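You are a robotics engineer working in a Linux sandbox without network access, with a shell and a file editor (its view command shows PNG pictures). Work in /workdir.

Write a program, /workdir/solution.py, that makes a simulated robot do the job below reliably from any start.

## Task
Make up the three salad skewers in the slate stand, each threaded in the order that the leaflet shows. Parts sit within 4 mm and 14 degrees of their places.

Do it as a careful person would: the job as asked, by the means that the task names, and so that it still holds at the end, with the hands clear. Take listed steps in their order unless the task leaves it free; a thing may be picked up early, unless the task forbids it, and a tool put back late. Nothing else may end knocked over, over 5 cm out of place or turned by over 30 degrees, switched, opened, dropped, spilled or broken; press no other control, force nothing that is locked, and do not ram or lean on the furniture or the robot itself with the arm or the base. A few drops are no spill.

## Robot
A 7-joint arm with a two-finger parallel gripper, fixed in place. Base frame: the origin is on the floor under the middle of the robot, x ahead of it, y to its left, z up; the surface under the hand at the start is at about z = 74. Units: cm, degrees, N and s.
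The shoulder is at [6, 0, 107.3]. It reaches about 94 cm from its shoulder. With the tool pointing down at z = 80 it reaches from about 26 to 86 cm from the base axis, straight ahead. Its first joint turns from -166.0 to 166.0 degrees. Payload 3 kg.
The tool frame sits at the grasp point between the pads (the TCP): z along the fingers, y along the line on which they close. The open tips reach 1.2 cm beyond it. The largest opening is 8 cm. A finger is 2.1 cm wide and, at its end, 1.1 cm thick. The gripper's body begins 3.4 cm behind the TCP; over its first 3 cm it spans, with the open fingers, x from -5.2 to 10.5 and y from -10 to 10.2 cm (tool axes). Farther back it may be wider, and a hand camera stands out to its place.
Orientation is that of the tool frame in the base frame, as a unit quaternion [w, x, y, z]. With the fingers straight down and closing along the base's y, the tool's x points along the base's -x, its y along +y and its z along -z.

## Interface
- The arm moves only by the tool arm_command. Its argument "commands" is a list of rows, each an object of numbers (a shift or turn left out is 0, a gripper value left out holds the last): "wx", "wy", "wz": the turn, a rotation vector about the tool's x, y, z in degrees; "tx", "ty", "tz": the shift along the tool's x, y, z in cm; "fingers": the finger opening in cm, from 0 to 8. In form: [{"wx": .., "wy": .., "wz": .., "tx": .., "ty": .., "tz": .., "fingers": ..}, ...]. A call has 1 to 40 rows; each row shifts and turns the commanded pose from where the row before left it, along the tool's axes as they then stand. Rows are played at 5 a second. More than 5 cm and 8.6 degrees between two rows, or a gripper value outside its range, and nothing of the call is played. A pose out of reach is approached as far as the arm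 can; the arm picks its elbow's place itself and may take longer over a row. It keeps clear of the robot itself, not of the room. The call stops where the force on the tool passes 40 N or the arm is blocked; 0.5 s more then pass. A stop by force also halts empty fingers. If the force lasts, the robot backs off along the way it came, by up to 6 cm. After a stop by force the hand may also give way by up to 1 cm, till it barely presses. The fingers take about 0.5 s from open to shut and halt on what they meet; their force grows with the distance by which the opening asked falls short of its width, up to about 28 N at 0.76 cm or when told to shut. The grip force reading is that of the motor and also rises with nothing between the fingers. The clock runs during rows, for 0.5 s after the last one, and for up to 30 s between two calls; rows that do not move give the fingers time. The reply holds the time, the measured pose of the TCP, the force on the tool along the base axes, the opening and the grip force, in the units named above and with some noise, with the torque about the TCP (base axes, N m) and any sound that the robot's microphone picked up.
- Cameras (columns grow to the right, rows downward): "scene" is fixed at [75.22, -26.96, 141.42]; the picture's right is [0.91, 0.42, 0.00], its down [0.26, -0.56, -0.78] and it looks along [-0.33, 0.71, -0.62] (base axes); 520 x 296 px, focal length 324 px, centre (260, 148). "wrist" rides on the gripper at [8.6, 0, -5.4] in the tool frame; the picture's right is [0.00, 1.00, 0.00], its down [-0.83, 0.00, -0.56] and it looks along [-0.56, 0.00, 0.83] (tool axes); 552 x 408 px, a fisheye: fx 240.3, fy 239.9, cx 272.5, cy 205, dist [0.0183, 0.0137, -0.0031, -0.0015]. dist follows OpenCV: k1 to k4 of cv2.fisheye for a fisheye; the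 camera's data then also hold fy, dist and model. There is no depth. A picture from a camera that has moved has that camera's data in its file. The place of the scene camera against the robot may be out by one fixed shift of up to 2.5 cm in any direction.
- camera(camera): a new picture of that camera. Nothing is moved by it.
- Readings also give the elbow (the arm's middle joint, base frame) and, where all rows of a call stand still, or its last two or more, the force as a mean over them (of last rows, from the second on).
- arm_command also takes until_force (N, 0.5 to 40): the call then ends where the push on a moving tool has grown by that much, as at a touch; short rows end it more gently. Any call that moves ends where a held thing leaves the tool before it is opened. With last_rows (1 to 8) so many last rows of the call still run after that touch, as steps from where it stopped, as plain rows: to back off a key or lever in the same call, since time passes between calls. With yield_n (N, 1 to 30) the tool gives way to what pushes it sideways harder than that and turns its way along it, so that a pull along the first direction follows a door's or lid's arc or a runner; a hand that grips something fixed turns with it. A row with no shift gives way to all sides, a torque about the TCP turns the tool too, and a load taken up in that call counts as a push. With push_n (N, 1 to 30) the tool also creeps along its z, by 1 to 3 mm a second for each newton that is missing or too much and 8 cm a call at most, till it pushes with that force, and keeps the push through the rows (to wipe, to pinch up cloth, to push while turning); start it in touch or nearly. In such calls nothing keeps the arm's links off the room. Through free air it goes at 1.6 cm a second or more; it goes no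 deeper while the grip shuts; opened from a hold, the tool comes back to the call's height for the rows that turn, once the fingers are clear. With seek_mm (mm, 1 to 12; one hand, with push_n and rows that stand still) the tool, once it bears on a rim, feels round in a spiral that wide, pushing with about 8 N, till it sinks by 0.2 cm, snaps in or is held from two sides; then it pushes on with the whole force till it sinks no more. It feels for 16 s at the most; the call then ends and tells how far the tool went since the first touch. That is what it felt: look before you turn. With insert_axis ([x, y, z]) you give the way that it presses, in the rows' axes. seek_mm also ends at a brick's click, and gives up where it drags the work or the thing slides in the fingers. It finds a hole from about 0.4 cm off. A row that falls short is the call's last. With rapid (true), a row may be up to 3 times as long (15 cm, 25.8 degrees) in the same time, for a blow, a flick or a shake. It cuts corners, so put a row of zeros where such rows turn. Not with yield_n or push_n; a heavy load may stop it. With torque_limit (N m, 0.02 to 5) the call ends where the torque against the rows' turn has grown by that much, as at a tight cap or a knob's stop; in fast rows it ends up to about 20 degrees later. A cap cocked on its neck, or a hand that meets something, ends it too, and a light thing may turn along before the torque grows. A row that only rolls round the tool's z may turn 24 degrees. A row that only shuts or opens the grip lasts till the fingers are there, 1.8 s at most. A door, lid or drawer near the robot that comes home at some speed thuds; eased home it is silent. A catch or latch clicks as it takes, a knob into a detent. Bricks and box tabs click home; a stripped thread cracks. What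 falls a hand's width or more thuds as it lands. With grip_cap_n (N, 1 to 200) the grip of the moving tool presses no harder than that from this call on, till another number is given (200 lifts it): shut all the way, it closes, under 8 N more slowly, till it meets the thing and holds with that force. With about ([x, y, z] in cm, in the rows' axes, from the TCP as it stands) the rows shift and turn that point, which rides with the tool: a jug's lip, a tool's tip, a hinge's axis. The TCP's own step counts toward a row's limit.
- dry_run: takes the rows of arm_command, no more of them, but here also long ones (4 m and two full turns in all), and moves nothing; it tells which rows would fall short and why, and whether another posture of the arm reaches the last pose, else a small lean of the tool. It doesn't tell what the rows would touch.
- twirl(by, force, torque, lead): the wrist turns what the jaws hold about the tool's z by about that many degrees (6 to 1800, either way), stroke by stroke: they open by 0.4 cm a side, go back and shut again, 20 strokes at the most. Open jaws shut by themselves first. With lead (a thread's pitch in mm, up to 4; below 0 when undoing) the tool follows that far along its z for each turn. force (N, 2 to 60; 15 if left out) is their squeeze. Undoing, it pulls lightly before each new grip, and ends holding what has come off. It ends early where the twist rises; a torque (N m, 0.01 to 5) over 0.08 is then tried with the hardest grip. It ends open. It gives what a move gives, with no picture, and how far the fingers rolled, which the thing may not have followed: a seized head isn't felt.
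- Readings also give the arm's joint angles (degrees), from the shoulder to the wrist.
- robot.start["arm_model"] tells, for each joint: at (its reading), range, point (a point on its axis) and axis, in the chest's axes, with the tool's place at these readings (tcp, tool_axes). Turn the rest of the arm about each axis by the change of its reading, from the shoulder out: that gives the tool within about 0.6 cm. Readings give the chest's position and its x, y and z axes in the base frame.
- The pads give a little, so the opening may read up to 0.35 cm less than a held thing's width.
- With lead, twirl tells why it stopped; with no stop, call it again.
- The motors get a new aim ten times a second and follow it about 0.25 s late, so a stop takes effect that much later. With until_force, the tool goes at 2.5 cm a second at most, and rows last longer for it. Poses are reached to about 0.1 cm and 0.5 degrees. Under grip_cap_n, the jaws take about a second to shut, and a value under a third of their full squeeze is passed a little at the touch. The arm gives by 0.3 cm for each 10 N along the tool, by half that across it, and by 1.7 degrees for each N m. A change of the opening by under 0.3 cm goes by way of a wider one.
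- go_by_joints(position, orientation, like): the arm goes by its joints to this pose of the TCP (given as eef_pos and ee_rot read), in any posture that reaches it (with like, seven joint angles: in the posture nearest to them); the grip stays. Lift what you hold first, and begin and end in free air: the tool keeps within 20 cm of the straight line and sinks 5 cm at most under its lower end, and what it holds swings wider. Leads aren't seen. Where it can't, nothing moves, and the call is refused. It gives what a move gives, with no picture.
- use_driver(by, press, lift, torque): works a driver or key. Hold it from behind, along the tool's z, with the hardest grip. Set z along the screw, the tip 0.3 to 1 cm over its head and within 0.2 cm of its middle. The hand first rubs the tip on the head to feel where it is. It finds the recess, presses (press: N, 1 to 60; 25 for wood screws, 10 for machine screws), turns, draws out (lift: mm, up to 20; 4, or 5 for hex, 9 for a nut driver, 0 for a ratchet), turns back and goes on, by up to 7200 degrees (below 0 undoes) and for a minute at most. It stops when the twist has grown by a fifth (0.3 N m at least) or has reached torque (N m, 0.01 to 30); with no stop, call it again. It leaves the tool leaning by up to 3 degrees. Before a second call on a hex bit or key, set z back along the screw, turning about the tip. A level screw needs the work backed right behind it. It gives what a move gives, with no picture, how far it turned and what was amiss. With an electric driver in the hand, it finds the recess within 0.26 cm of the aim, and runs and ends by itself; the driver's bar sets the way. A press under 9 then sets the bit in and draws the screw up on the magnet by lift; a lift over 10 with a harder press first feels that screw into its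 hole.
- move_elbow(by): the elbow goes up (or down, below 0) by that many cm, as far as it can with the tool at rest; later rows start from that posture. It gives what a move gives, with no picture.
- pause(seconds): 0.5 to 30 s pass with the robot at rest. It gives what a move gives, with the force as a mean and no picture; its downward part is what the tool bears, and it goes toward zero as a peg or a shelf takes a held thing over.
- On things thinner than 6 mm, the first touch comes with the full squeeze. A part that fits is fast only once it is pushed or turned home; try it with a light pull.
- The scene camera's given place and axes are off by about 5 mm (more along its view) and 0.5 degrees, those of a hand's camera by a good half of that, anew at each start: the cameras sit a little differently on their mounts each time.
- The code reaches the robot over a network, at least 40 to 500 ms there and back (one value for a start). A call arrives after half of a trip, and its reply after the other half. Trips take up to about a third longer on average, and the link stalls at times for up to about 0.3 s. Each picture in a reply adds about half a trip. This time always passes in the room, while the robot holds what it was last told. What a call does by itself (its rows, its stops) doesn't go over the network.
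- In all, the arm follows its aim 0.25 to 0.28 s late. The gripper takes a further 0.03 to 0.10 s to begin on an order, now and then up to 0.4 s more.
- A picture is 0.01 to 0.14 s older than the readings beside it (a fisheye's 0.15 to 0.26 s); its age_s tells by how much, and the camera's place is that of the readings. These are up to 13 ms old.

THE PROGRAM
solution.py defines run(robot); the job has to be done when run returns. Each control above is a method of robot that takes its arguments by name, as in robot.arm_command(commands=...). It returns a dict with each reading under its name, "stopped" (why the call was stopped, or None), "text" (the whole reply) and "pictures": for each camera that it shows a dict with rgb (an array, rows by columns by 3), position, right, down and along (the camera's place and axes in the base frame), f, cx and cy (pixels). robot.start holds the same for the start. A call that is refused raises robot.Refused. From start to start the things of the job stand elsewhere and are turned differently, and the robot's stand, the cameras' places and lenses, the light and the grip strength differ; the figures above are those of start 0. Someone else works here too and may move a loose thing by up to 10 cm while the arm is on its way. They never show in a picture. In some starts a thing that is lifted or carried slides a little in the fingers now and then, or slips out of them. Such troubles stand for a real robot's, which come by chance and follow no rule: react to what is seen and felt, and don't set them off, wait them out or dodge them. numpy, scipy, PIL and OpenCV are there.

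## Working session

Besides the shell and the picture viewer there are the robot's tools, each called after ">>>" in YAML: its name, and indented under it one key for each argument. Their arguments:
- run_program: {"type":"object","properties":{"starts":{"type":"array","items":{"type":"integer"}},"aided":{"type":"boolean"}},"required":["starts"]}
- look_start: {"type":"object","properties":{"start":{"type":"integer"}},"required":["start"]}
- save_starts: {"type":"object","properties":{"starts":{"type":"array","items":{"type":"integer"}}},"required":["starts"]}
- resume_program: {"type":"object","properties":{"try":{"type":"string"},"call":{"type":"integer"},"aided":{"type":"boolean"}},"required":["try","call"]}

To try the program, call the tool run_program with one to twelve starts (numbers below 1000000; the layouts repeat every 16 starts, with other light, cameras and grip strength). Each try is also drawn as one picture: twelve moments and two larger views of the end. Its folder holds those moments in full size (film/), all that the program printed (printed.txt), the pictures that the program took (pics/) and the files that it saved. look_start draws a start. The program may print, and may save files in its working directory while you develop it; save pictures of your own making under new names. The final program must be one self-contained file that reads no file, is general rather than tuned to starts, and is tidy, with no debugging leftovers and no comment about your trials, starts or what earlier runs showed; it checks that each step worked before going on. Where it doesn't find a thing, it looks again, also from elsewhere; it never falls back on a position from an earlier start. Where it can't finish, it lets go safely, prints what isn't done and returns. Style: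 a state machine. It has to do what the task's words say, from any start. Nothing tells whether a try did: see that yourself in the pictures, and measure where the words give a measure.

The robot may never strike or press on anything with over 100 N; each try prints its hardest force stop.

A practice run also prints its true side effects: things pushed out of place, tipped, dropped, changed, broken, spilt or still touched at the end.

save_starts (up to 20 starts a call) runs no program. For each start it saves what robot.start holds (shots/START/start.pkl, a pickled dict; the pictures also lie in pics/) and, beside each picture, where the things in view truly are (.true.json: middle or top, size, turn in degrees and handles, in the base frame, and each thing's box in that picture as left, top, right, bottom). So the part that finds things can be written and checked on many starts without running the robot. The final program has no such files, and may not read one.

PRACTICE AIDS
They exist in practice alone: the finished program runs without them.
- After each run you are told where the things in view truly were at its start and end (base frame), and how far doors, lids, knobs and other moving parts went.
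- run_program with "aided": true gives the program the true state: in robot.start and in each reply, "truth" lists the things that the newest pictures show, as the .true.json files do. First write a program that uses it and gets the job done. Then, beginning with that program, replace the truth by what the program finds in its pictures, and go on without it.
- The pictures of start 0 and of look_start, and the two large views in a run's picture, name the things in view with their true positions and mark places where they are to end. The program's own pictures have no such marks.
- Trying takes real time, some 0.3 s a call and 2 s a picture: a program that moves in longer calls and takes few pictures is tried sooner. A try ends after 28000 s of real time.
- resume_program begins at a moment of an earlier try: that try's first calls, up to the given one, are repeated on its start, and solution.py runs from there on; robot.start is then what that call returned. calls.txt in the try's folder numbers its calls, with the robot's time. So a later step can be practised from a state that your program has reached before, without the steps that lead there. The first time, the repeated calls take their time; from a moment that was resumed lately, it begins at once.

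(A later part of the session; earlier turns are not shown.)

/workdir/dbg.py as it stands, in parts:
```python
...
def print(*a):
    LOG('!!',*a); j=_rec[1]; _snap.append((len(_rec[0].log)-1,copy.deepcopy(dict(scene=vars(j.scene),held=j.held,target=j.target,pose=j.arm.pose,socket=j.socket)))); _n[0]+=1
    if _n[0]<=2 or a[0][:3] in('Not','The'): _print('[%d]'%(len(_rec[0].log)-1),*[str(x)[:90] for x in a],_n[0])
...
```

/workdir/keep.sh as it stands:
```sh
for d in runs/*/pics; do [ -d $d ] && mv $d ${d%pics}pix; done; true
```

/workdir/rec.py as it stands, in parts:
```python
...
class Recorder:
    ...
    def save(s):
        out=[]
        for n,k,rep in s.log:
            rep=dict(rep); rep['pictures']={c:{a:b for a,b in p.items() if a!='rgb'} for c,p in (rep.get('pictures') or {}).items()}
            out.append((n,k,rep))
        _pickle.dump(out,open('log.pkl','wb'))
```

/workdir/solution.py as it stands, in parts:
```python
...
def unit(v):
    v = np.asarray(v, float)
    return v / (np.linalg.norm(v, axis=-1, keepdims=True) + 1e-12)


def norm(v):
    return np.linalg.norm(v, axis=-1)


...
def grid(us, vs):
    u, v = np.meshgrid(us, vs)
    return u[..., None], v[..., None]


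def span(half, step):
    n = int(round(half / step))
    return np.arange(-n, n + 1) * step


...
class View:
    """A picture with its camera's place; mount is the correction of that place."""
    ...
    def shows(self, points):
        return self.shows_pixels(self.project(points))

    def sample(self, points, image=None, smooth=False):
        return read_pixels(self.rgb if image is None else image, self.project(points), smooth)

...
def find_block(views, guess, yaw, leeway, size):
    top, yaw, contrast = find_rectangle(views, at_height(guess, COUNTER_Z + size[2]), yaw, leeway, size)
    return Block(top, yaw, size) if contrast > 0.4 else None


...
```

```bash
cd /workdir && cat > t79.py <<'E'
"""side views of the right skewer (or all) from the program's last pictures"""
import sys, glob, json, numpy as np, cv2
from PIL import Image, ImageDraw
import solution as S
def load(f):
    d=json.load(open(f[:-4]+'.json')); d['rgb']=np.array(Image.open(f).convert('RGB')); return S.View(d)
tiles=[]
for a in sys.argv[1:]:
    run,x,y=a.split(':'); p=np.array([float(x),float(y),83.3])
    fs=sorted(glob.glob(f'runs/{run}/pix/*_wrist.png'),key=lambda f:int(f.split('/')[-1].split('_')[0]))[-16:]
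    best=[]
    for f in fs:
        v=load(f); d=p-v.origin
        if v.shows(p+4*S.UP) and v.shows(p-4*S.UP): best.append((-S.norm(d[:2])/S.norm(d)**1.5,f,v))
    best.sort(key=lambda b:b[0])
    for _,f,v in best[:2]:
        d=S.unit(p-v.origin); r=S.unit(np.cross(d,S.UP)); dn=np.cross(d,r)
        u,w=S.grid(S.span(3.2,.04),S.span(5.5,.04))
        im=Image.fromarray(v.sample(p+u*r+w*dn,v.raw,smooth=True)); ImageDraw.Draw(im).text((2,2),run[-3:]+' '+f.split('/')[-1][:3],fill=(0,255,255)); tiles.append(np.array(im))
cols=8
tiles+=[np.zeros_like(tiles[0])]*(-len(tiles)%cols)
Image.fromarray(np.vstack([np.hstack(tiles[i:i+cols]) for i in range(0,len(tiles),cols)])).save('v/o.png')
E
python3 t79.py 045_start513:26.9:57.9 045_start514:30.4:47.3 045_start515:30.3:54.4 045_start516:19.8:50.9 045_start519:45:27 045_start522:34:50.9 045_start514:24.7:53 045_start516:14.2:56.5
```

```text
(no output)
```

View /workdir/v/o.png

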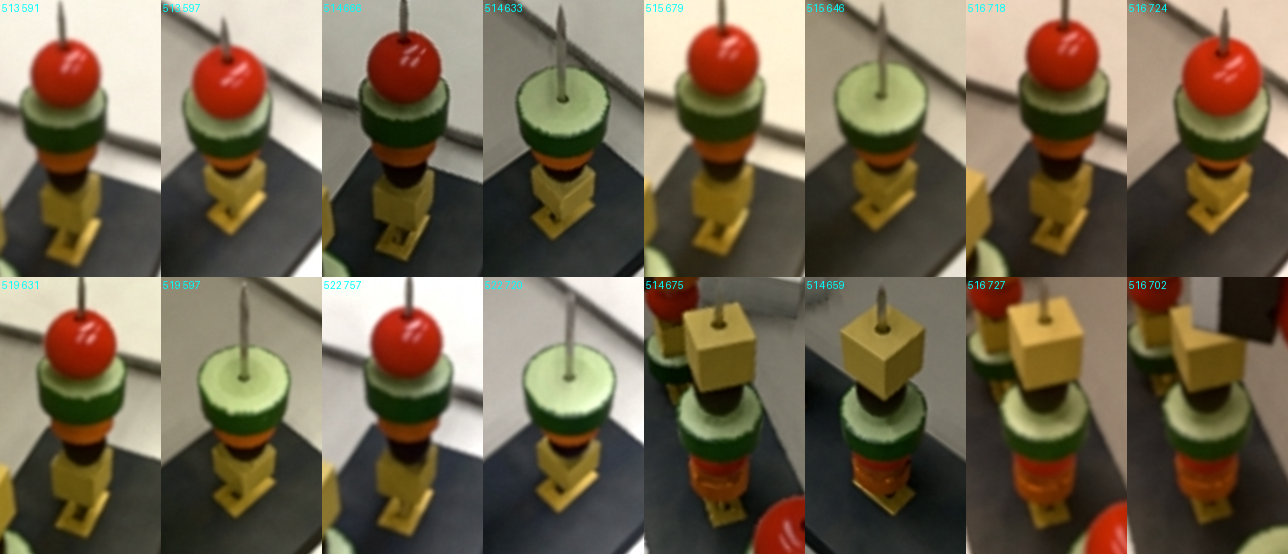

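```bash
cd /workdir && python3 - <<'E'
import re
for r in ('517','521'):
    L=[l.split() for l in open(f'runs/045_start{r}/calls.txt')]
    s=''.join({'camera':'c','dry_run':'d','arm_command':'a'}.get(l[3],'X') for l in L)
    print(r,s)
E
cat runs/045_start521/pix/100_wrist.json 2>/dev/null | head -c 600; ls runs/045_start521/pix | wc -l;  ls runs/045_start521/pix | grep png | tr '\n' ' ' | sed 's/_wrist.png//g' | head -c 1500
```

```text
517 cdacdacdacdacdacdacdacdacdacdacdacdacdacdacdacdacdacdacaaadaaaaaadacdacdacaaXdacdacXdaaaaaadaaaadacaaaaadacdacdacdacdaaaaaaaXdacaaaaaaaaaaadacdacdacdacdaaaaaXdacaaaaadacdacdacdacdacaaadacdacaaaaacdacdacXdacaaadacdacaaaaaaaaaaaacdacdacdacaaaXdacdacaaaaacdacdacXdacaaadacXdacaaaaacdacdacdacaaaadacdacaaaacdacdacdaacXdacdacaaaadaaaaadacdacdacXdacXdacaaaaXdaaaaXdacdacXdacaaaaaadacdacaaaaacdacdacXdacaaadacXdacaaaaaacdacdacdacaaadacdacaaaacdacdacXdacaaaadacdacaaaaacdacdacdacaaaaadacdacaaaacdacdacXdacaaaaadacXdacaaaaacdacdacdacaaadacdacaaaaaaaacdacdacXdacaaadacdacaaaaacdacdacdacaaadacdacaaaaaaaaaaacdacdacdacaaadacdacaaaaacdacdacdacdacdacdaca
521 ccdacdacdacXdacdacdacdacdacdacdacdacdacdacdacdacdacdacXdacaaaXdaaaaadacdacdacaaadaaaaadacdacdaaaaaaaaaaaadacaaaaaaaaaaaaaaaaaaaaaadacdacdacdacdaaaaaaadacaaaaadacdacdacdacdaaaaaaaadacaaaaadacdacdacdacdacaaadacdacaaaaaaaaaaaacdacdacdacaaadacdacaaaaaaaaaaaacdacdacdacaaadacdacaaaaacXdacXdacdacaaaadacdacaaaaacdacdacdacaaadacdacaaaaaaaaaaaaaaaaaacdacdacdacaaaadacdacaaaaaaaaaaacdacdacdacaaadacXdacaaaaaacdacdacdacaaadacXdacaaaaacdacdacdacaaadacdacaaaaaaaaaaaaaaaaaaaaaacdacdacdacaaaadacdacaaaaaaaaaaaacdacdacdacaaadacdacaaaaacdacdacdacaaadacXdacaaaaaaaaaaaaaaaacdacdacXdacaaadacXdacaaaaaaacdacdacdacdacXdacaaaaaadacdacXdacdacXdaacaaaaXdaaaaXdacdacdacXdacXdacaaaaXdaaaaadacdacdacaaaadacdacaaaaaaaaacdacdacdacdacdacaaadacdacaaaaaaaaaaaaaaaaaaaaaaacdacdacdacdacdacdaca
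306
000_scene.png 000 001 002_scene.png 005 009 012 017 020 024 027 031 035 038 042 045 049 052 056 060 064 069 085 089 093 108 111 130 158 161 165 168 180 189 192 195 199 212 221 224 227 231 234 241 244 258 261 264 267 274 277 291 294 298 301 307 310 317 321 326 329 336 339 346 349 352 355 362 365 385 388 391 394 402 405 417 421 424 427 433 437 445 448 451 454 460 465 471 474 477 480 487 490 514 517 520 523 530 533 547 550 553 556 562 565 572 575 578 581 587 591 609 612 615 619 626 630 638 641 644 647 650 655 664 667 671 674 680 694 697 700 704 709 723 726 729 736 739 750 753 756 759 762 765 771 774 799 802 805 808 811 814 817 
```

```bash
cd /workdir && ls runs/045_start517/pix | grep wrist.png | tr '\n' ' ' | sed 's/_wrist.png//g' | head -c 200; echo; python3 - <<'E'
from PIL import Image, ImageDraw
import glob, numpy as np
def files(r): return sorted(glob.glob(f'runs/045_start{r}/pix/*_wrist.png'))
def cams(r):
    L=[l.split() for l in open(f'runs/045_start{r}/calls.txt')]
    return [(i,l) for i,l in enumerate(L) if l[3]=='camera'], ''.join({'camera':'c','dry_run':'d','arm_command':'a'}.get(l[3],'X') for l in L)
c,s=cams('521'); i=s.find('cXdacaaaaaadacdacXdacdacXdaac'); print(i,[k for k,(j,l) in enumerate(c) if i<=j<i+40])
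F=files('521'); print(len(F),len(c))
ks=[k for k,(j,l) in enumerate(c) if i-8<=j<i+30][:8]
G=files('517')[20:24]+[F[k] for k in ks]
T=[]
for f in G:
    im=Image.open(f).convert('RGB').resize((368,272)); ImageDraw.Draw(im).text((3,3),f.split('/')[1][-3:]+' '+f.split('/')[-1][:3],fill=(0,255,255)); T.append(np.array(im))
Image.fromarray(np.vstack([np.hstack(T[i:i+4]) for i in range(0,12,4)])).save('v/o.png')
E
```

```text
000 001 004 008 011 015 018 022 025 029 032 035 039 042 045 049 052 056 060 064 080 084 088 095 098 117 127 130 134 137 151 166 169 173 176 187 196 199 203 206 209 216 219 226 229 232 237 243 247 261 
597 [119, 120, 121, 122, 123, 124, 125]
151 151
```

View /workdir/v/o.png

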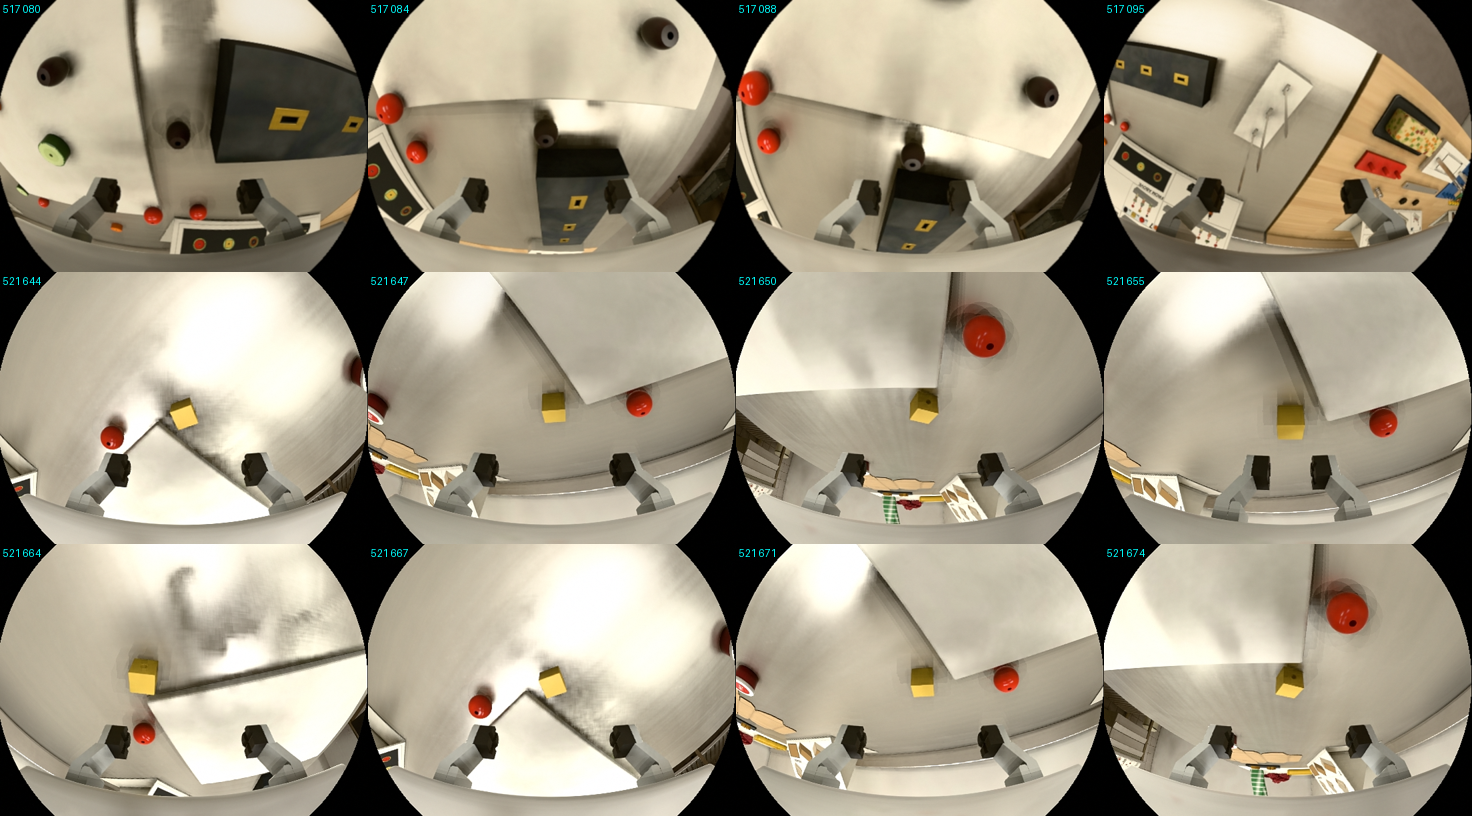

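>>> run_program:
  starts: [524,525,526,527,540,541,542,543,544,547,551,554]

```text
start 524: the program ran to its end; ended at 968 s after 614 calls; force stops 0; side effects: none; picture: runs/046_start524/film.png
truly, at the start (base frame, cm): steel skewer middle [18.6, 69.8, 82.5], turned 53.0 degrees; steel skewer middle [21.3, 73.4, 82.5], turned 53.0 degrees; steel skewer middle [24.0, 77.0, 82.5], turned 53.0 degrees; cucumber chunk middle [50.2, 44.1, 75.9], turned 37.0 degrees; cheese cube middle [68.1, 40.7, 75.0], turned 72.0 degrees; cherry tomato middle [32.0, 27.2, 75.1], turned 124.0 degrees; carrot chunk middle [43.8, 60.0, 74.6], turned -34.0 degrees; black olive middle [45.2, 15.5, 75.0], turned -67.0 degrees; carrot chunk middle [63.9, 19.4, 75.8], turned 151.0 degrees; cherry tomato middle [56.4, 19.9, 76.3], turned 9.0 degrees; cucumber chunk middle [72.8, 26.6, 75.9], turned -75.0 degrees; black olive middle [45.6, 53.4, 75.0], turned 75.0 degrees; cheese cube middle [27.3, 41.2, 75.0], turned -105.0 degrees; cheese cube middle [64.7, 38.4, 76.2], turned 150.0 degrees; black olive middle [73.0, 34.6, 75.0], turned 158.0 degrees; carrot chunk middle [44.9, 38.7, 75.8], turned 51.0 degrees
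truly, at the end (base frame, cm): steel skewer middle [22.7, 55.2, 82.5], turned 135.0 degrees; cucumber chunk middle [22.7, 55.2, 79.7], turned 127.0 degrees; cheese cube middle [28.3, 49.5, 87.1], turned -45.0 degrees; cherry tomato middle [22.7, 55.2, 83.5], turned 95.0 degrees; carrot chunk middle [22.7, 55.2, 85.3], turned -68.0 degrees; black olive middle [34.0, 43.9, 82.0], turned -77.0 degrees; carrot chunk middle [34.0, 43.9, 83.7], turned 63.0 degrees; cherry tomato middle [28.3, 49.5, 81.4], turned 100.0 degrees; cucumber chunk middle [28.3, 49.5, 83.3], turned -165.0 degrees; black olive middle [28.3, 49.5, 85.0], turned 15.0 degrees; cheese cube middle [34.0, 43.8, 80.0], turned 135.0 degrees; cheese cube middle [22.7, 55.2, 81.4], turned 135.0 degrees; black olive middle [22.7, 55.2, 87.0], turned 157.0 degrees; carrot chunk middle [28.4, 49.6, 79.6], turned -24.0 degrees; cucumber chunk middle [34.0, 43.9, 85.1], turned -108.0 degrees; cherry tomato middle [34.0, 43.9, 86.9], turned 130.0 degrees
The left skewer is made up.
The middle skewer is made up.
The right skewer is made up.

start 525: the program ran to its end; ended at 1160 s after 717 calls; force stops 0; side effects: none; picture: runs/046_start525/film.png
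truly, at the start (base frame, cm): steel skewer middle [16.5, 70.0, 82.5], turned 58.0 degrees; steel skewer middle [18.9, 73.8, 82.5], turned 58.0 degrees; steel skewer middle [21.3, 77.6, 82.5], turned 58.0 degrees; cucumber chunk middle [30.3, 36.2, 74.7], turned -151.0 degrees; cheese cube middle [43.2, 44.1, 76.2], turned -135.0 degrees; cherry tomato middle [53.9, 29.7, 76.3], turned 132.0 degrees; carrot chunk middle [26.0, 65.7, 74.6], turned 71.0 degrees; black olive middle [42.9, 55.8, 75.0], turned -59.0 degrees; carrot chunk middle [67.4, 47.9, 74.6], turned 104.0 degrees; cherry tomato middle [53.5, 21.8, 76.3], turned -160.0 degrees; cucumber chunk middle [73.2, 37.3, 74.7], turned -26.0 degrees; black olive middle [51.6, 9.2, 75.0], turned 11.0 degrees; cheese cube middle [63.5, 32.8, 76.2], turned 151.0 degrees; cheese cube middle [70.0, 43.3, 75.0], turned 111.0 degrees; black olive middle [48.0, 24.3, 76.2], turned 35.0 degrees; carrot chunk middle [41.7, 49.4, 74.6], turned 111.0 degrees
truly, at the end (base frame, cm): steel skewer middle [19.1, 58.7, 82.5], turned -45.0 degrees; steel skewer middle [24.8, 53.0, 82.5], turned 135.0 degrees; steel skewer middle [30.4, 47.4, 82.5], turned 135.0 degrees; cucumber chunk middle [24.7, 53.0, 83.3], turned 128.0 degrees; cheese cube middle [30.4, 47.3, 80.0], turned 135.0 degrees; cherry tomato middle [19.1, 58.7, 83.5], turned 42.0 degrees; carrot chunk middle [30.4, 47.3, 83.7], turned -140.0 degrees; black olive middle [24.7, 53.0, 85.0], turned -106.0 degrees; carrot chunk middle [19.2, 58.7, 85.3], turned -157.0 degrees; cherry tomato middle [30.3, 47.4, 86.9], turned 112.0 degrees; cucumber chunk middle [30.4, 47.3, 85.1], turned 23.0 degrees; black olive middle [19.1, 58.6, 87.0], turned -95.0 degrees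; cheese cube middle [19.2, 58.7, 81.4], turned 45.0 degrees; cheese cube middle [24.7, 53.0, 87.1], turned 135.0 degrees; black olive middle [30.4, 47.3, 82.0], turned 145.0 degrees; carrot chunk middle [24.8, 53.1, 79.6], turned -168.0 degrees
The left skewer is made up.
The middle skewer is made up.
The right skewer is made up.

start 526: the program ran to its end; ended at 1191 s after 643 calls; force stops 0; side effects: none; picture: runs/046_start526/film.png
truly, at the start (base frame, cm): steel skewer middle [48.3, 56.7, 82.5], turned 13.0 degrees; steel skewer middle [52.7, 57.7, 82.5], turned 13.0 degrees; steel skewer middle [57.1, 58.7, 82.5], turned 13.0 degrees; cucumber chunk middle [64.7, 12.9, 75.9], turned 95.0 degrees; cheese cube middle [62.0, -6.6, 76.2], turned 19.0 degrees; cherry tomato middle [41.8, 3.8, 75.1], turned -37.0 degrees; carrot chunk middle [70.8, 26.3, 74.6], turned 25.0 degrees; black olive middle [57.0, -12.8, 76.2], turned 2.0 degrees; carrot chunk middle [48.8, 9.8, 75.8], turned -2.0 degrees; cherry tomato middle [68.7, -18.0, 75.3], turned -130.0 degrees; cucumber chunk middle [79.3, -5.2, 74.7], turned 13.0 degrees; black olive middle [78.6, 5.3, 75.0], turned -25.0 degrees; cheese cube middle [69.9, 19.3, 75.0], turned 8.0 degrees; cheese cube middle [67.3, -3.0, 76.2], turned -89.0 degrees; black olive middle [44.3, 18.2, 75.0], turned -3.0 degrees; carrot chunk middle [49.2, 18.7, 75.2], turned 6.0 degrees
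truly, at the end (base frame, cm): steel skewer middle [55.0, 43.0, 82.5], turned 90.0 degrees; cucumber chunk middle [54.9, 35.0, 83.3], turned 30.0 degrees; cheese cube middle [55.1, 27.1, 80.0], turned 90.0 degrees; cherry tomato middle [54.9, 35.0, 81.4], turned -71.0 degrees; carrot chunk middle [55.0, 35.0, 79.6], turned -36.0 degrees; black olive middle [55.1, 43.0, 87.0], turned 121.0 degrees; carrot chunk middle [55.0, 27.1, 83.7], turned -47.0 degrees; cherry tomato middle [55.0, 42.9, 83.5], turned -157.0 degrees; cucumber chunk middle [55.0, 27.1, 85.1], turned 103.0 degrees; black olive middle [54.9, 27.1, 82.0], turned -23.0 degrees; cheese cube middle [55.0, 35.0, 87.1], turned -90.0 degrees; cheese cube middle [55.0, 43.0, 81.4], turned 0.0 degrees; black olive middle [54.9, 35.0, 85.0], turned -99.0 degrees; carrot chunk middle [55.0, 42.9, 85.3], turned -22.0 degrees; cucumber chunk middle [55.0, 43.0, 79.7], turned -168.0 degrees; cherry tomato middle [55.0, 27.0, 86.9], turned 162.0 degrees
The left skewer is made up.
The middle skewer is made up.
The right skewer is made up.

start 527: the program ran to its end; ended at 1171 s after 714 calls; force stops 0; side effects: none; picture: runs/046_start527/film.png
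truly, at the start (base frame, cm): steel skewer middle [0.0, 69.8, 82.5], turned 15.0 degrees; steel skewer middle [4.3, 71.0, 82.5], turned 15.0 degrees; steel skewer middle [8.7, 72.1, 82.5], turned 15.0 degrees; cucumber chunk middle [32.0, 44.6, 74.7], turned -169.0 degrees; cheese cube middle [44.1, 31.7, 76.2], turned 157.0 degrees; cherry tomato middle [58.8, 40.9, 75.1], turned 44.0 degrees; carrot chunk middle [20.6, 71.0, 74.6], turned 7.0 degrees; black olive middle [4.0, 42.9, 75.0], turned 99.0 degrees; carrot chunk middle [18.1, 35.1, 74.6], turned -76.0 degrees; cherry tomato middle [55.2, 13.5, 75.2], turned -148.0 degrees; cucumber chunk middle [51.3, 27.3, 75.9], turned -137.0 degrees; black olive middle [10.0, 40.7, 75.0], turned 2.0 degrees; cheese cube middle [62.6, 32.0, 75.0], turned 23.0 degrees; cheese cube middle [19.7, 25.7, 75.0], turned 36.0 degrees; black olive middle [33.9, 34.5, 76.2], turned -39.0 degrees; carrot chunk middle [34.8, 9.5, 74.6], turned -139.0 degrees
truly, at the end (base frame, cm): steel skewer middle [8.5, 55.2, 82.5], turned -45.0 degrees; cucumber chunk middle [8.5, 55.3, 79.7], turned 91.0 degrees; cheese cube middle [8.5, 55.2, 81.4], turned 45.0 degrees; cherry tomato middle [19.7, 43.9, 86.9], turned -46.0 degrees; carrot chunk middle [8.5, 55.1, 85.3], turned -153.0 degrees; cherry tomato middle [14.2, 49.4, 81.4], turned -157.0 degrees; cucumber chunk middle [14.1, 49.5, 83.3], turned 132.0 degrees; black olive middle [14.1, 49.5, 85.0], turned -3.0 degrees; cheese cube middle [14.2, 49.6, 87.1], turned -135.0 degrees; cheese cube middle [19.8, 43.9, 80.0], turned -135.0 degrees; black olive middle [8.5, 55.2, 87.0], turned -112.0 degrees; carrot chunk middle [14.1, 49.6, 79.6], turned -159.0 degrees; cucumber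 chunk middle [19.8, 43.9, 85.1], turned 136.0 degrees; cherry tomato middle [8.5, 55.1, 83.5], turned -22.0 degrees; slate stand middle [14.1, 49.5, 75.7], turned -45.0 degrees; white garnish board middle [40.7, 29.3, 74.6], turned -45.0 degrees
The left skewer is made up.
The middle skewer is made up.
The right skewer is made up.

start 540: the program ran to its end; ended at 963 s after 598 calls; force stops 0; side effects: none; picture: runs/046_start540/film.png
truly, at the start (base frame, cm): steel skewer middle [18.6, 69.8, 82.5], turned 53.0 degrees; steel skewer middle [21.3, 73.4, 82.5], turned 53.0 degrees; steel skewer middle [24.0, 77.0, 82.5], turned 53.0 degrees; cucumber chunk middle [50.2, 44.1, 75.9], turned 37.0 degrees; cheese cube middle [68.1, 40.7, 75.0], turned 72.0 degrees; cherry tomato middle [32.0, 27.2, 75.1], turned 124.0 degrees; carrot chunk middle [43.8, 60.0, 74.6], turned -34.0 degrees; black olive middle [45.2, 15.5, 75.0], turned -67.0 degrees; carrot chunk middle [63.9, 19.4, 75.8], turned 151.0 degrees; cherry tomato middle [56.4, 19.9, 76.3], turned 9.0 degrees; cucumber chunk middle [72.8, 26.6, 75.9], turned -75.0 degrees; black olive middle [45.6, 53.4, 75.0], turned 75.0 degrees; cheese cube middle [27.3, 41.2, 75.0], turned -105.0 degrees; cheese cube middle [64.7, 38.4, 76.2], turned 150.0 degrees; black olive middle [73.0, 34.6, 75.0], turned 158.0 degrees; carrot chunk middle [44.9, 38.7, 75.8], turned 51.0 degrees
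truly, at the end (base frame, cm): steel skewer middle [22.6, 55.1, 82.5], turned -45.0 degrees; cucumber chunk middle [22.6, 55.1, 79.7], turned 120.0 degrees; cheese cube middle [28.4, 49.4, 87.1], turned 45.0 degrees; cherry tomato middle [22.6, 55.1, 83.5], turned -57.0 degrees; carrot chunk middle [22.6, 55.2, 85.3], turned -69.0 degrees; cucumber chunk middle [34.0, 43.9, 85.1], turned 16.0 degrees; black olive middle [28.4, 49.5, 85.0], turned 16.0 degrees; cheese cube middle [34.0, 43.9, 80.0], turned -44.0 degrees; cheese cube middle [22.6, 55.2, 81.4], turned 134.0 degrees; black olive middle [22.6, 55.1, 87.0], turned 158.0 degrees; carrot chunk middle [28.3, 49.5, 79.6], turned -23.0 degrees; cucumber chunk middle [28.3, 49.4, 83.3], turned -103.0 degrees; cherry tomato middle [33.9, 43.9, 86.9], turned -51.0 degrees; slate stand middle [28.3, 49.5, 75.7], turned -45.0 degrees; white garnish board middle [54.8, 29.3, 74.6], turned -45.0 degrees; skewer leaflet middle [54.4, 72.8, 87.3], turned -38.0 degrees
The left skewer is made up.
The middle skewer is made up.
The right skewer is made up.

start 541: the program ran to its end; ended at 1017 s after 632 calls; force stops 0; side effects: none; picture: runs/046_start541/film.png
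truly, at the start (base frame, cm): steel skewer middle [16.5, 70.0, 82.5], turned 58.0 degrees; steel skewer middle [18.9, 73.8, 82.5], turned 58.0 degrees; steel skewer middle [21.3, 77.6, 82.5], turned 58.0 degrees; cucumber chunk middle [30.3, 36.2, 74.7], turned -151.0 degrees; cheese cube middle [43.2, 44.1, 76.2], turned -135.0 degrees; cherry tomato middle [53.9, 29.7, 76.3], turned 132.0 degrees; carrot chunk middle [26.0, 65.7, 74.6], turned 71.0 degrees; black olive middle [42.9, 55.8, 75.0], turned -59.0 degrees; carrot chunk middle [67.4, 47.9, 74.6], turned 104.0 degrees; cherry tomato middle [53.5, 21.8, 76.3], turned -160.0 degrees; cucumber chunk middle [73.2, 37.3, 74.7], turned -26.0 degrees; black olive middle [51.6, 9.2, 75.0], turned 11.0 degrees; cheese cube middle [63.5, 32.8, 76.2], turned 151.0 degrees; cheese cube middle [70.0, 43.3, 75.0], turned 111.0 degrees; black olive middle [48.0, 24.3, 76.2], turned 35.0 degrees; carrot chunk middle [41.7, 49.4, 74.6], turned 111.0 degrees
truly, at the end (base frame, cm): steel skewer middle [19.1, 58.7, 82.5], turned -45.0 degrees; cucumber chunk middle [24.7, 53.0, 83.3], turned 127.0 degrees; cheese cube middle [30.4, 47.5, 80.0], turned 135.0 degrees; black olive middle [24.7, 53.0, 85.0], turned -100.0 degrees; carrot chunk middle [19.0, 58.6, 85.3], turned -161.0 degrees; cherry tomato middle [19.0, 58.6, 83.5], turned 111.0 degrees; cucumber chunk middle [30.5, 47.5, 85.1], turned 23.0 degrees; black olive middle [19.0, 58.6, 87.0], turned -97.0 degrees; cheese cube middle [19.0, 58.7, 81.4], turned 45.0 degrees; cheese cube middle [24.6, 53.0, 87.1], turned 135.0 degrees; carrot chunk middle [24.7, 53.0, 79.6], turned 1.0 degrees; cucumber chunk middle [19.0, 58.7, 79.7], turned 78.0 degrees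; cherry tomato middle [30.4, 47.5, 86.9], turned -30.0 degrees; slate stand middle [24.7, 53.0, 75.7], turned -45.0 degrees; white garnish board middle [51.3, 32.9, 74.6], turned -45.0 degrees; skewer leaflet middle [50.6, 75.5, 87.3], turned -37.0 degrees
The left skewer is made up.
The middle skewer is made up.
The right skewer is made up.

start 542: the program ran to its end; ended at 1122 s after 676 calls; force stops 0; side effects: none; picture: runs/046_start542/film.png
truly, at the start (base frame, cm): steel skewer middle [48.3, 56.7, 82.5], turned 13.0 degrees; steel skewer middle [52.7, 57.7, 82.5], turned 13.0 degrees; steel skewer middle [57.1, 58.7, 82.5], turned 13.0 degrees; cucumber chunk middle [64.7, 12.9, 75.9], turned 95.0 degrees; cheese cube middle [62.0, -6.6, 76.2], turned 19.0 degrees; cherry tomato middle [41.8, 3.8, 75.1], turned -37.0 degrees; carrot chunk middle [70.8, 26.3, 74.6], turned 25.0 degrees; black olive middle [57.0, -12.8, 76.2], turned 2.0 degrees; carrot chunk middle [48.8, 9.8, 75.8], turned -2.0 degrees; cherry tomato middle [68.7, -18.0, 75.3], turned -130.0 degrees; cucumber chunk middle [79.3, -5.2, 74.7], turned 13.0 degrees; black olive middle [78.6, 5.3, 75.0], turned -25.0 degrees; cheese cube middle [69.9, 19.3, 75.0], turned 8.0 degrees; cheese cube middle [67.3, -3.0, 76.2], turned -89.0 degrees; black olive middle [44.3, 18.2, 75.0], turned -3.0 degrees; carrot chunk middle [49.2, 18.7, 75.2], turned 6.0 degrees
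truly, at the end (base frame, cm): steel skewer middle [55.0, 43.0, 82.5], turned -90.0 degrees; cucumber chunk middle [54.9, 35.1, 83.3], turned 5.0 degrees; cheese cube middle [54.9, 43.0, 81.4], turned -90.0 degrees; carrot chunk middle [54.9, 35.0, 79.6], turned -36.0 degrees; black olive middle [54.9, 43.0, 87.0], turned 118.0 degrees; cherry tomato middle [54.9, 43.0, 83.5], turned -158.0 degrees; cucumber chunk middle [54.8, 27.1, 85.1], turned -83.0 degrees; black olive middle [54.9, 35.0, 85.0], turned -23.0 degrees; cheese cube middle [55.0, 35.1, 87.1], turned -90.0 degrees; cheese cube middle [54.9, 27.1, 80.0], turned 180.0 degrees; carrot chunk middle [54.9, 43.0, 85.3], turned 157.0 degrees; cucumber chunk middle [54.9, 43.0, 79.7], turned 30.0 degrees; cherry tomato middle [54.7, 27.0, 86.9], turned -18.0 degrees; slate stand middle [55.0, 35.0, 75.7], turned -90.0 degrees; white garnish board middle [59.5, 2.0, 74.6], turned -90.0 degrees; skewer leaflet middle [89.2, 42.1, 87.3], turned -83.0 degrees
The left skewer is made up.
The middle skewer is made up.
The right skewer is made up.

start 543: the program ran to its end; ended at 1141 s after 740 calls; force stops 0; side effects: none; picture: runs/046_start543/film.png
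truly, at the start (base frame, cm): steel skewer middle [0.0, 69.8, 82.5], turned 15.0 degrees; steel skewer middle [4.3, 71.0, 82.5], turned 15.0 degrees; steel skewer middle [8.7, 72.1, 82.5], turned 15.0 degrees; cucumber chunk middle [32.0, 44.6, 74.7], turned -169.0 degrees; cheese cube middle [44.1, 31.7, 76.2], turned 157.0 degrees; cherry tomato middle [58.8, 40.9, 75.1], turned 44.0 degrees; carrot chunk middle [20.6, 71.0, 74.6], turned 7.0 degrees; black olive middle [4.0, 42.9, 75.0], turned 99.0 degrees; carrot chunk middle [18.1, 35.1, 74.6], turned -76.0 degrees; cherry tomato middle [55.2, 13.5, 75.2], turned -148.0 degrees; cucumber chunk middle [51.3, 27.3, 75.9], turned -137.0 degrees; black olive middle [10.0, 40.7, 75.0], turned 2.0 degrees; cheese cube middle [62.6, 32.0, 75.0], turned 23.0 degrees; cheese cube middle [19.7, 25.7, 75.0], turned 36.0 degrees; black olive middle [33.9, 34.5, 76.2], turned -39.0 degrees; carrot chunk middle [34.8, 9.5, 74.6], turned -139.0 degrees
truly, at the end (base frame, cm): steel skewer middle [8.5, 55.1, 82.5], turned -45.0 degrees; cucumber chunk middle [8.4, 55.1, 79.7], turned 96.0 degrees; cheese cube middle [8.5, 55.1, 81.4], turned -135.0 degrees; cherry tomato middle [19.7, 43.8, 86.9], turned 134.0 degrees; black olive middle [19.8, 43.8, 82.0], turned 84.0 degrees; carrot chunk middle [8.4, 55.1, 85.3], turned 151.0 degrees; cherry tomato middle [14.1, 49.4, 81.4], turned -157.0 degrees; cucumber chunk middle [19.8, 43.8, 85.1], turned -47.0 degrees; black olive middle [8.5, 55.1, 87.0], turned 86.0 degrees; cheese cube middle [14.1, 49.4, 87.1], turned 46.0 degrees; cheese cube middle [19.9, 43.8, 80.0], turned 136.0 degrees; black olive middle [14.1, 49.5, 85.0], turned 24.0 degrees; carrot chunk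 middle [14.1, 49.4, 79.6], turned -157.0 degrees; cucumber chunk middle [14.1, 49.5, 83.3], turned 136.0 degrees; cherry tomato middle [8.4, 55.1, 83.5], turned -21.0 degrees; slate stand middle [14.1, 49.5, 75.7], turned -45.0 degrees
The left skewer is made up.
The middle skewer is made up.
The right skewer is made up.

start 544: the program ran to its end; ended at 1019 s after 665 calls; force stops 0; side effects: none; picture: runs/046_start544/film.png
truly, at the start (base frame, cm): steel skewer middle [12.4, 61.1, 82.5], turned 69.0 degrees; steel skewer middle [14.0, 65.3, 82.5], turned 69.0 degrees; steel skewer middle [15.6, 69.5, 82.5], turned 69.0 degrees; cucumber chunk middle [55.6, 50.1, 75.9], turned -80.0 degrees; cheese cube middle [79.0, 36.8, 75.0], turned 164.0 degrees; cherry tomato middle [54.7, 39.3, 76.3], turned -171.0 degrees; carrot chunk middle [50.8, 14.7, 74.6], turned -68.0 degrees; black olive middle [49.4, 41.1, 76.2], turned -125.0 degrees; carrot chunk middle [63.3, 12.8, 74.6], turned -3.0 degrees; cherry tomato middle [45.6, 34.4, 76.3], turned -79.0 degrees; cucumber chunk middle [72.0, 48.1, 74.7], turned 110.0 degrees; black olive middle [42.9, 24.3, 75.0], turned 155.0 degrees; cheese cube middle [41.9, 54.2, 75.0], turned 12.0 degrees; cheese cube middle [55.9, 18.4, 76.2], turned -35.0 degrees; black olive middle [55.9, 27.8, 76.2], turned 175.0 degrees; carrot chunk middle [39.3, 28.4, 75.2], turned -42.0 degrees
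truly, at the end (base frame, cm): steel skewer middle [26.1, 58.7, 82.5], turned 135.0 degrees; cucumber chunk middle [26.1, 58.6, 79.7], turned -169.0 degrees; cheese cube middle [31.7, 53.0, 87.1], turned -135.0 degrees; cherry tomato middle [26.1, 58.7, 83.5], turned 119.0 degrees; carrot chunk middle [31.8, 53.0, 79.6], turned -21.0 degrees; black olive middle [26.1, 58.7, 87.0], turned 159.0 degrees; cucumber chunk middle [37.4, 47.4, 85.1], turned -55.0 degrees; black olive middle [31.8, 52.9, 85.0], turned -6.0 degrees; cheese cube middle [26.2, 58.7, 81.4], turned 45.0 degrees; cheese cube middle [37.4, 47.4, 80.0], turned -135.0 degrees; carrot chunk middle [26.2, 58.7, 85.3], turned -23.0 degrees; cucumber chunk middle [31.8, 53.0, 83.3], turned -14.0 degrees; cherry tomato middle [37.4, 47.4, 86.9], turned -160.0 degrees; slate stand middle [31.8, 53.0, 75.7], turned -45.0 degrees; white garnish board middle [58.3, 32.9, 74.6], turned -45.0 degrees; skewer leaflet middle [59.0, 77.3, 87.3], turned -39.0 degrees
The left skewer is made up.
The middle skewer is made up.
The right skewer is made up.

start 547: the program ran to its end; ended at 1087 s after 668 calls; force stops 0; side effects: none; picture: runs/046_start547/film.png
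truly, at the start (base frame, cm): steel skewer middle [4.9, 76.8, 82.5], turned 42.0 degrees; steel skewer middle [8.3, 79.8, 82.5], turned 42.0 degrees; steel skewer middle [11.6, 82.8, 82.5], turned 42.0 degrees; cucumber chunk middle [65.1, 33.0, 75.9], turned 44.0 degrees; cheese cube middle [55.7, 48.9, 76.2], turned 134.0 degrees; cherry tomato middle [21.3, 53.0, 75.1], turned -166.0 degrees; carrot chunk middle [66.1, 62.5, 74.6], turned 115.0 degrees; black olive middle [41.4, 24.3, 75.0], turned 68.0 degrees; carrot chunk middle [53.4, 37.0, 75.8], turned 56.0 degrees; cherry tomato middle [40.7, 48.2, 76.3], turned -61.0 degrees; cucumber chunk middle [35.7, 42.8, 75.9], turned -146.0 degrees; black olive middle [37.1, 29.8, 75.0], turned -109.0 degrees; cheese cube middle [69.9, 34.3, 75.0], turned 98.0 degrees; cheese cube middle [49.2, 48.1, 76.2], turned -93.0 degrees; black olive middle [45.3, 32.2, 76.2], turned -177.0 degrees; carrot chunk middle [24.9, 46.4, 74.6], turned 104.0 degrees
truly, at the end (base frame, cm): steel skewer middle [19.1, 65.7, 82.5], turned 135.0 degrees; cucumber chunk middle [24.7, 60.1, 83.3], turned 111.0 degrees; cheese cube middle [19.1, 65.8, 81.4], turned -135.0 degrees; cherry tomato middle [30.5, 54.4, 86.9], turned -75.0 degrees; black olive middle [19.1, 65.8, 87.0], turned -98.0 degrees; carrot chunk middle [24.8, 60.0, 79.6], turned 146.0 degrees; cherry tomato middle [24.7, 60.0, 81.4], turned -135.0 degrees; cucumber chunk middle [30.4, 54.4, 85.1], turned 139.0 degrees; cheese cube middle [24.8, 60.1, 87.1], turned -45.0 degrees; cheese cube middle [30.4, 54.4, 80.0], turned -45.0 degrees; black olive middle [24.8, 60.1, 85.0], turned -87.0 degrees; carrot chunk middle [19.1, 65.7, 85.3], turned 93.0 degrees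; cucumber chunk middle [19.0, 65.7, 79.7], turned 50.0 degrees; cherry tomato middle [19.1, 65.7, 83.5], turned -34.0 degrees; slate stand middle [24.7, 60.1, 75.7], turned -45.0 degrees; white garnish board middle [51.3, 40.0, 74.6], turned -45.0 degrees
The left skewer is made up.
The middle skewer is made up.
The right skewer is made up.

start 551: the program ran to its end; ended at 1016 s after 579 calls; force stops 0; side effects: none; picture: runs/046_start551/film.png
truly, at the start (base frame, cm): steel skewer middle [44.9, 59.2, 82.5], turned 16.0 degrees; steel skewer middle [49.2, 60.5, 82.5], turned 16.0 degrees; steel skewer middle [53.5, 61.7, 82.5], turned 16.0 degrees; cucumber chunk middle [61.7, 8.9, 75.9], turned 167.0 degrees; cheese cube middle [54.8, 32.3, 75.0], turned 61.0 degrees; cherry tomato middle [34.8, 26.7, 75.1], turned -65.0 degrees; carrot chunk middle [43.2, -17.2, 75.8], turned 130.0 degrees; black olive middle [57.8, -11.4, 76.2], turned 32.0 degrees; carrot chunk middle [36.2, -16.5, 75.8], turned 51.0 degrees; cherry tomato middle [38.8, -6.9, 76.3], turned 18.0 degrees; cucumber chunk middle [67.2, -12.8, 74.7], turned 78.0 degrees; black olive middle [46.1, -10.9, 76.2], turned -100.0 degrees; cheese cube middle [34.2, 22.1, 75.0], turned -164.0 degrees; cheese cube middle [50.0, -7.1, 76.2], turned 115.0 degrees; black olive middle [53.5, -14.2, 76.2], turned -73.0 degrees; carrot chunk middle [57.9, 16.6, 74.6], turned -113.0 degrees
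truly, at the end (base frame, cm): steel skewer middle [45.0, 43.0, 82.5], turned -90.0 degrees; cucumber chunk middle [45.0, 43.0, 79.7], turned 77.0 degrees; cheese cube middle [44.9, 35.1, 87.1], turned -90.0 degrees; cherry tomato middle [45.0, 27.0, 86.9], turned -75.0 degrees; carrot chunk middle [45.1, 43.0, 85.3], turned -5.0 degrees; black olive middle [45.0, 34.9, 85.0], turned -58.0 degrees; carrot chunk middle [45.0, 35.0, 79.6], turned -99.0 degrees; cherry tomato middle [45.0, 43.0, 83.5], turned -148.0 degrees; cucumber chunk middle [45.0, 35.0, 83.3], turned 149.0 degrees; black olive middle [45.1, 43.0, 87.0], turned 112.0 degrees; cheese cube middle [45.1, 43.0, 81.4], turned -180.0 degrees; cheese cube middle [45.0, 27.0, 80.0], turned 0.0 degrees; cucumber chunk middle [45.0, 27.0, 85.1], turned -23.0 degrees; cherry tomato middle [44.9, 35.0, 81.4], turned 107.0 degrees; slate stand middle [45.0, 35.0, 75.7], turned -90.0 degrees; white garnish board middle [47.9, -2.8, 74.6], turned -89.0 degrees
The left skewer is made up.
The middle skewer is made up.
The right skewer is made up.

start 554: the program ran to its end; ended at 1107 s after 694 calls; force stops 0; side effects: none; picture: runs/046_start554/film.png
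truly, at the start (base frame, cm): steel skewer middle [12.6, 69.0, 82.5], turned 73.0 degrees; steel skewer middle [14.0, 73.3, 82.5], turned 73.0 degrees; steel skewer middle [15.3, 77.6, 82.5], turned 73.0 degrees; cucumber chunk middle [31.6, 65.4, 74.7], turned -131.0 degrees; cheese cube middle [33.9, 39.5, 75.0], turned -29.0 degrees; cherry tomato middle [44.9, 54.8, 75.1], turned 118.0 degrees; carrot chunk middle [54.9, 25.3, 75.8], turned -112.0 degrees; black olive middle [52.3, 54.2, 74.9], turned 33.0 degrees; carrot chunk middle [22.2, 51.1, 74.6], turned 101.0 degrees; cherry tomato middle [55.9, 48.9, 76.3], turned 121.0 degrees; cucumber chunk middle [36.3, 60.8, 74.7], turned 116.0 degrees; black olive middle [60.1, 19.3, 76.2], turned 37.0 degrees; cheese cube middle [71.4, 38.0, 76.2], turned 119.0 degrees; cheese cube middle [72.9, 33.6, 76.2], turned 162.0 degrees; black olive middle [50.4, 23.0, 76.2], turned -60.0 degrees; carrot chunk middle [38.0, 35.6, 75.8], turned -111.0 degrees
truly, at the end (base frame, cm): steel skewer middle [22.6, 62.2, 82.5], turned 135.0 degrees; cucumber chunk middle [34.0, 51.0, 85.1], turned 139.0 degrees; cheese cube middle [34.0, 50.9, 80.0], turned -45.0 degrees; black olive middle [22.6, 62.3, 87.0], turned -112.0 degrees; carrot chunk middle [22.7, 62.2, 85.3], turned 13.0 degrees; cherry tomato middle [33.9, 50.9, 86.9], turned 41.0 degrees; cucumber chunk middle [28.3, 56.5, 83.3], turned 24.0 degrees; black olive middle [28.3, 56.6, 85.0], turned -53.0 degrees; cheese cube middle [28.3, 56.6, 87.1], turned 45.0 degrees; cheese cube middle [22.6, 62.2, 81.4], turned 135.0 degrees; carrot chunk middle [28.3, 56.6, 79.6], turned 159.0 degrees; cucumber chunk middle [22.6, 62.2, 79.7], turned 31.0 degrees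; cherry tomato middle [22.5, 62.2, 83.5], turned -173.0 degrees; slate stand middle [28.3, 56.6, 75.7], turned -45.0 degrees; skewer leaflet middle [54.5, 79.9, 87.3], turned -54.0 degrees; white garnish board middle [55.1, 34.3, 74.6], turned -47.0 degrees
The left skewer is made up.
The middle skewer is made up.
The right skewer is made up.
```

```bash
cd /workdir && sh keep.sh; python3 - <<'E'
import glob, json, collections
B=collections.defaultdict(set)
for f in glob.glob('shots/*/pics/*.true.json'):
    s=int(f.split('/')[1]); d=json.load(open(f))
    things=d if isinstance(d,list) else d.get('things',d)
    for t in things:
        if 'board' in json.dumps(t): B[s%16].add(json.dumps({k:v for k,v in t.items() if k not in('box','name','size')})[:120])
for k in sorted(B): print(k,list(B[k])[:3])
E
python3 t79.py 046_start527:19.8:43.9 046_start540:34:43.9 046_start541:30.4:47.4 046_start542:55:27 046_start543:19.8:43.8 046_start544:37.4:47.4 046_start547:30.4:54.4 046_start551:45:27 046_start554:34:50.9 046_start525:24.7:53 046_start540:28.3:49.5 046_start541:24.7:53 046_start542:55:35 046_start544:31.8:53 046_start554:28.3:56.6 046_start525:19.1:58.7
```

```text
2 ['{"centre": [51.3, 32.9, 74.6], "yaw": -45.0, "tilt": 0, "foot_top_z": [74.0, 75.2]}']
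3 ['{"centre": [51.3, 40.0, 74.6], "yaw": -45.0, "tilt": 0, "foot_top_z": [74.0, 75.2]}']
5 ['{"centre": [47.7, 36.4, 74.6], "yaw": -45.0, "tilt": 0, "foot_top_z": [74.0, 75.2]}']
```

View /workdir/v/o.png

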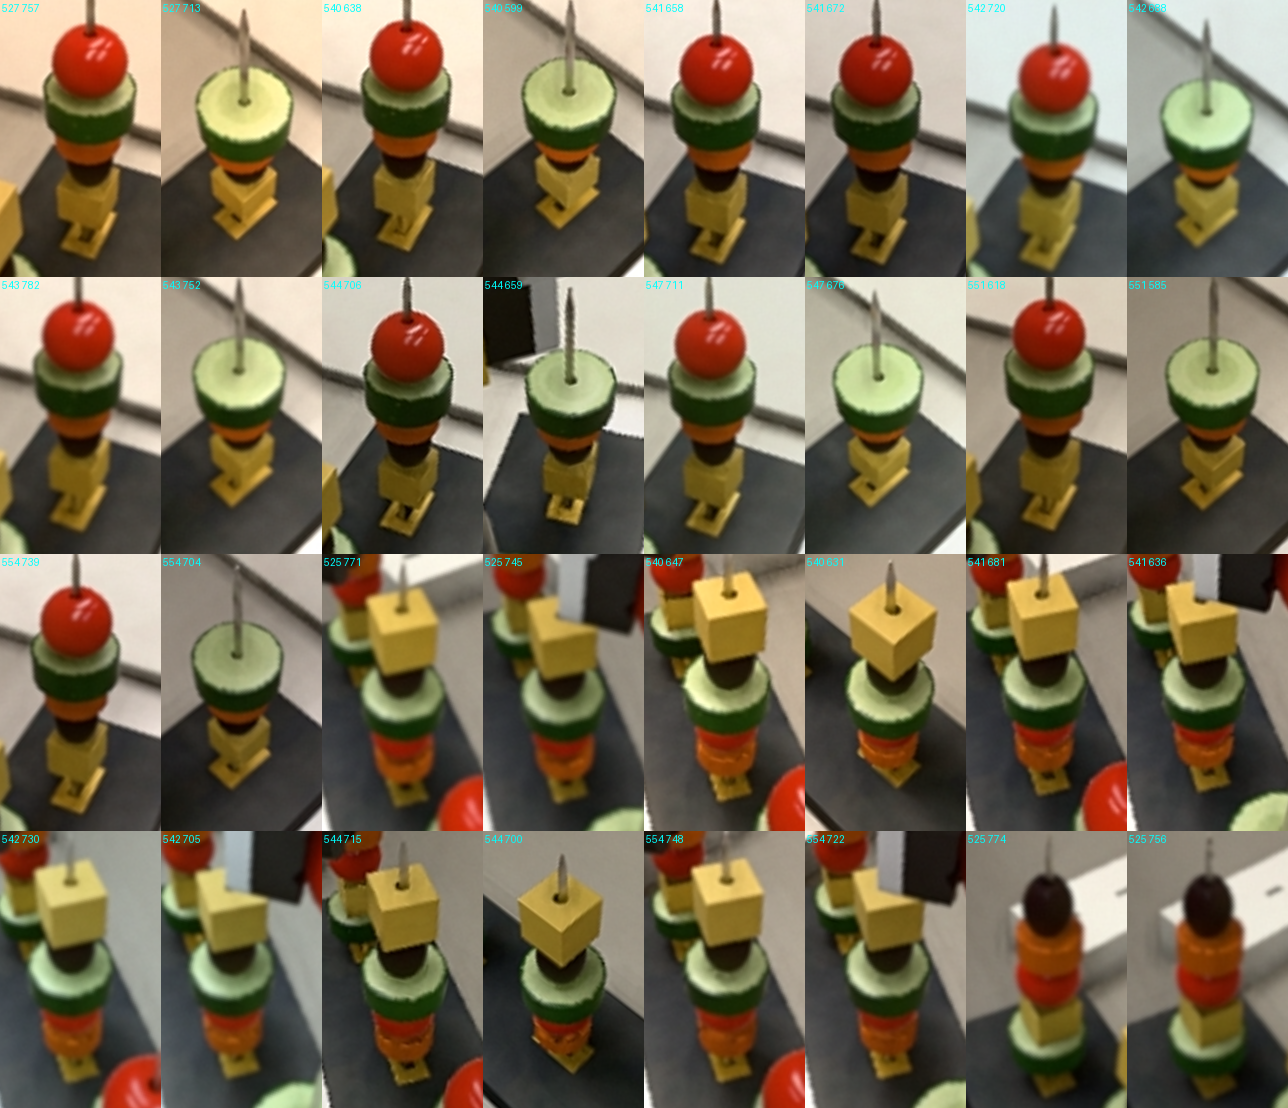

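```bash
cd /workdir && cat > t80.py <<'E'
"""board place in the first pictures of a run, as the program measures it"""
import sys, glob, json, numpy as np
from PIL import Image
import solution as S
def load(f):
    d=json.load(open(f[:-4]+'.json')); d['rgb']=np.array(Image.open(f).convert('RGB')); return S.View(d)
for a in sys.argv[1:]:
    run,x,y,yaw=a.split(':')
    fs=sorted(glob.glob(f'runs/{run}/pix/*_wrist.png'))
    for name,part in (('start',fs[1:19]),('end',fs[-14:])):
        b=S.find_block([load(f) for f in part],np.array([float(x),float(y),75]),float(yaw),(8,8,10),S.BOARD_SIZE)
        print(run,name,b and (b.top.round(2),round(b.yaw,1)))
E
python3 t80.py 046_start551:48:-2:-90 045_start519:48:-2:-90 046_start554:55:35:-45 045_start522:55:35:-45 046_start542:59:2:-90
```

```text
046_start551 start (array([47.78, -3.11, 75.2 ]), np.float64(-89.4))
046_start551 end (array([47.78, -3.11, 75.2 ]), np.float64(-89.7))
045_start519 start (array([47.56, -2.78, 75.2 ]), np.float64(-89.4))
045_start519 end (array([47.56, -2.67, 75.2 ]), np.float64(-89.4))
046_start554 start (array([55.  , 34.33, 75.2 ]), np.float64(-47.6))
046_start554 end (array([54.89, 34.44, 75.2 ]), np.float64(-47.0))
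045_start522 start (array([55.11, 34.22, 75.2 ]), np.float64(-47.3))
045_start522 end (array([55.  , 34.11, 75.2 ]), np.float64(-47.6))
046_start542 start (array([59.22,  2.22, 75.2 ]), np.float64(-90.3))
046_start542 end (array([59.  ,  2.67, 75.2 ]), np.float64(-90.3))
```

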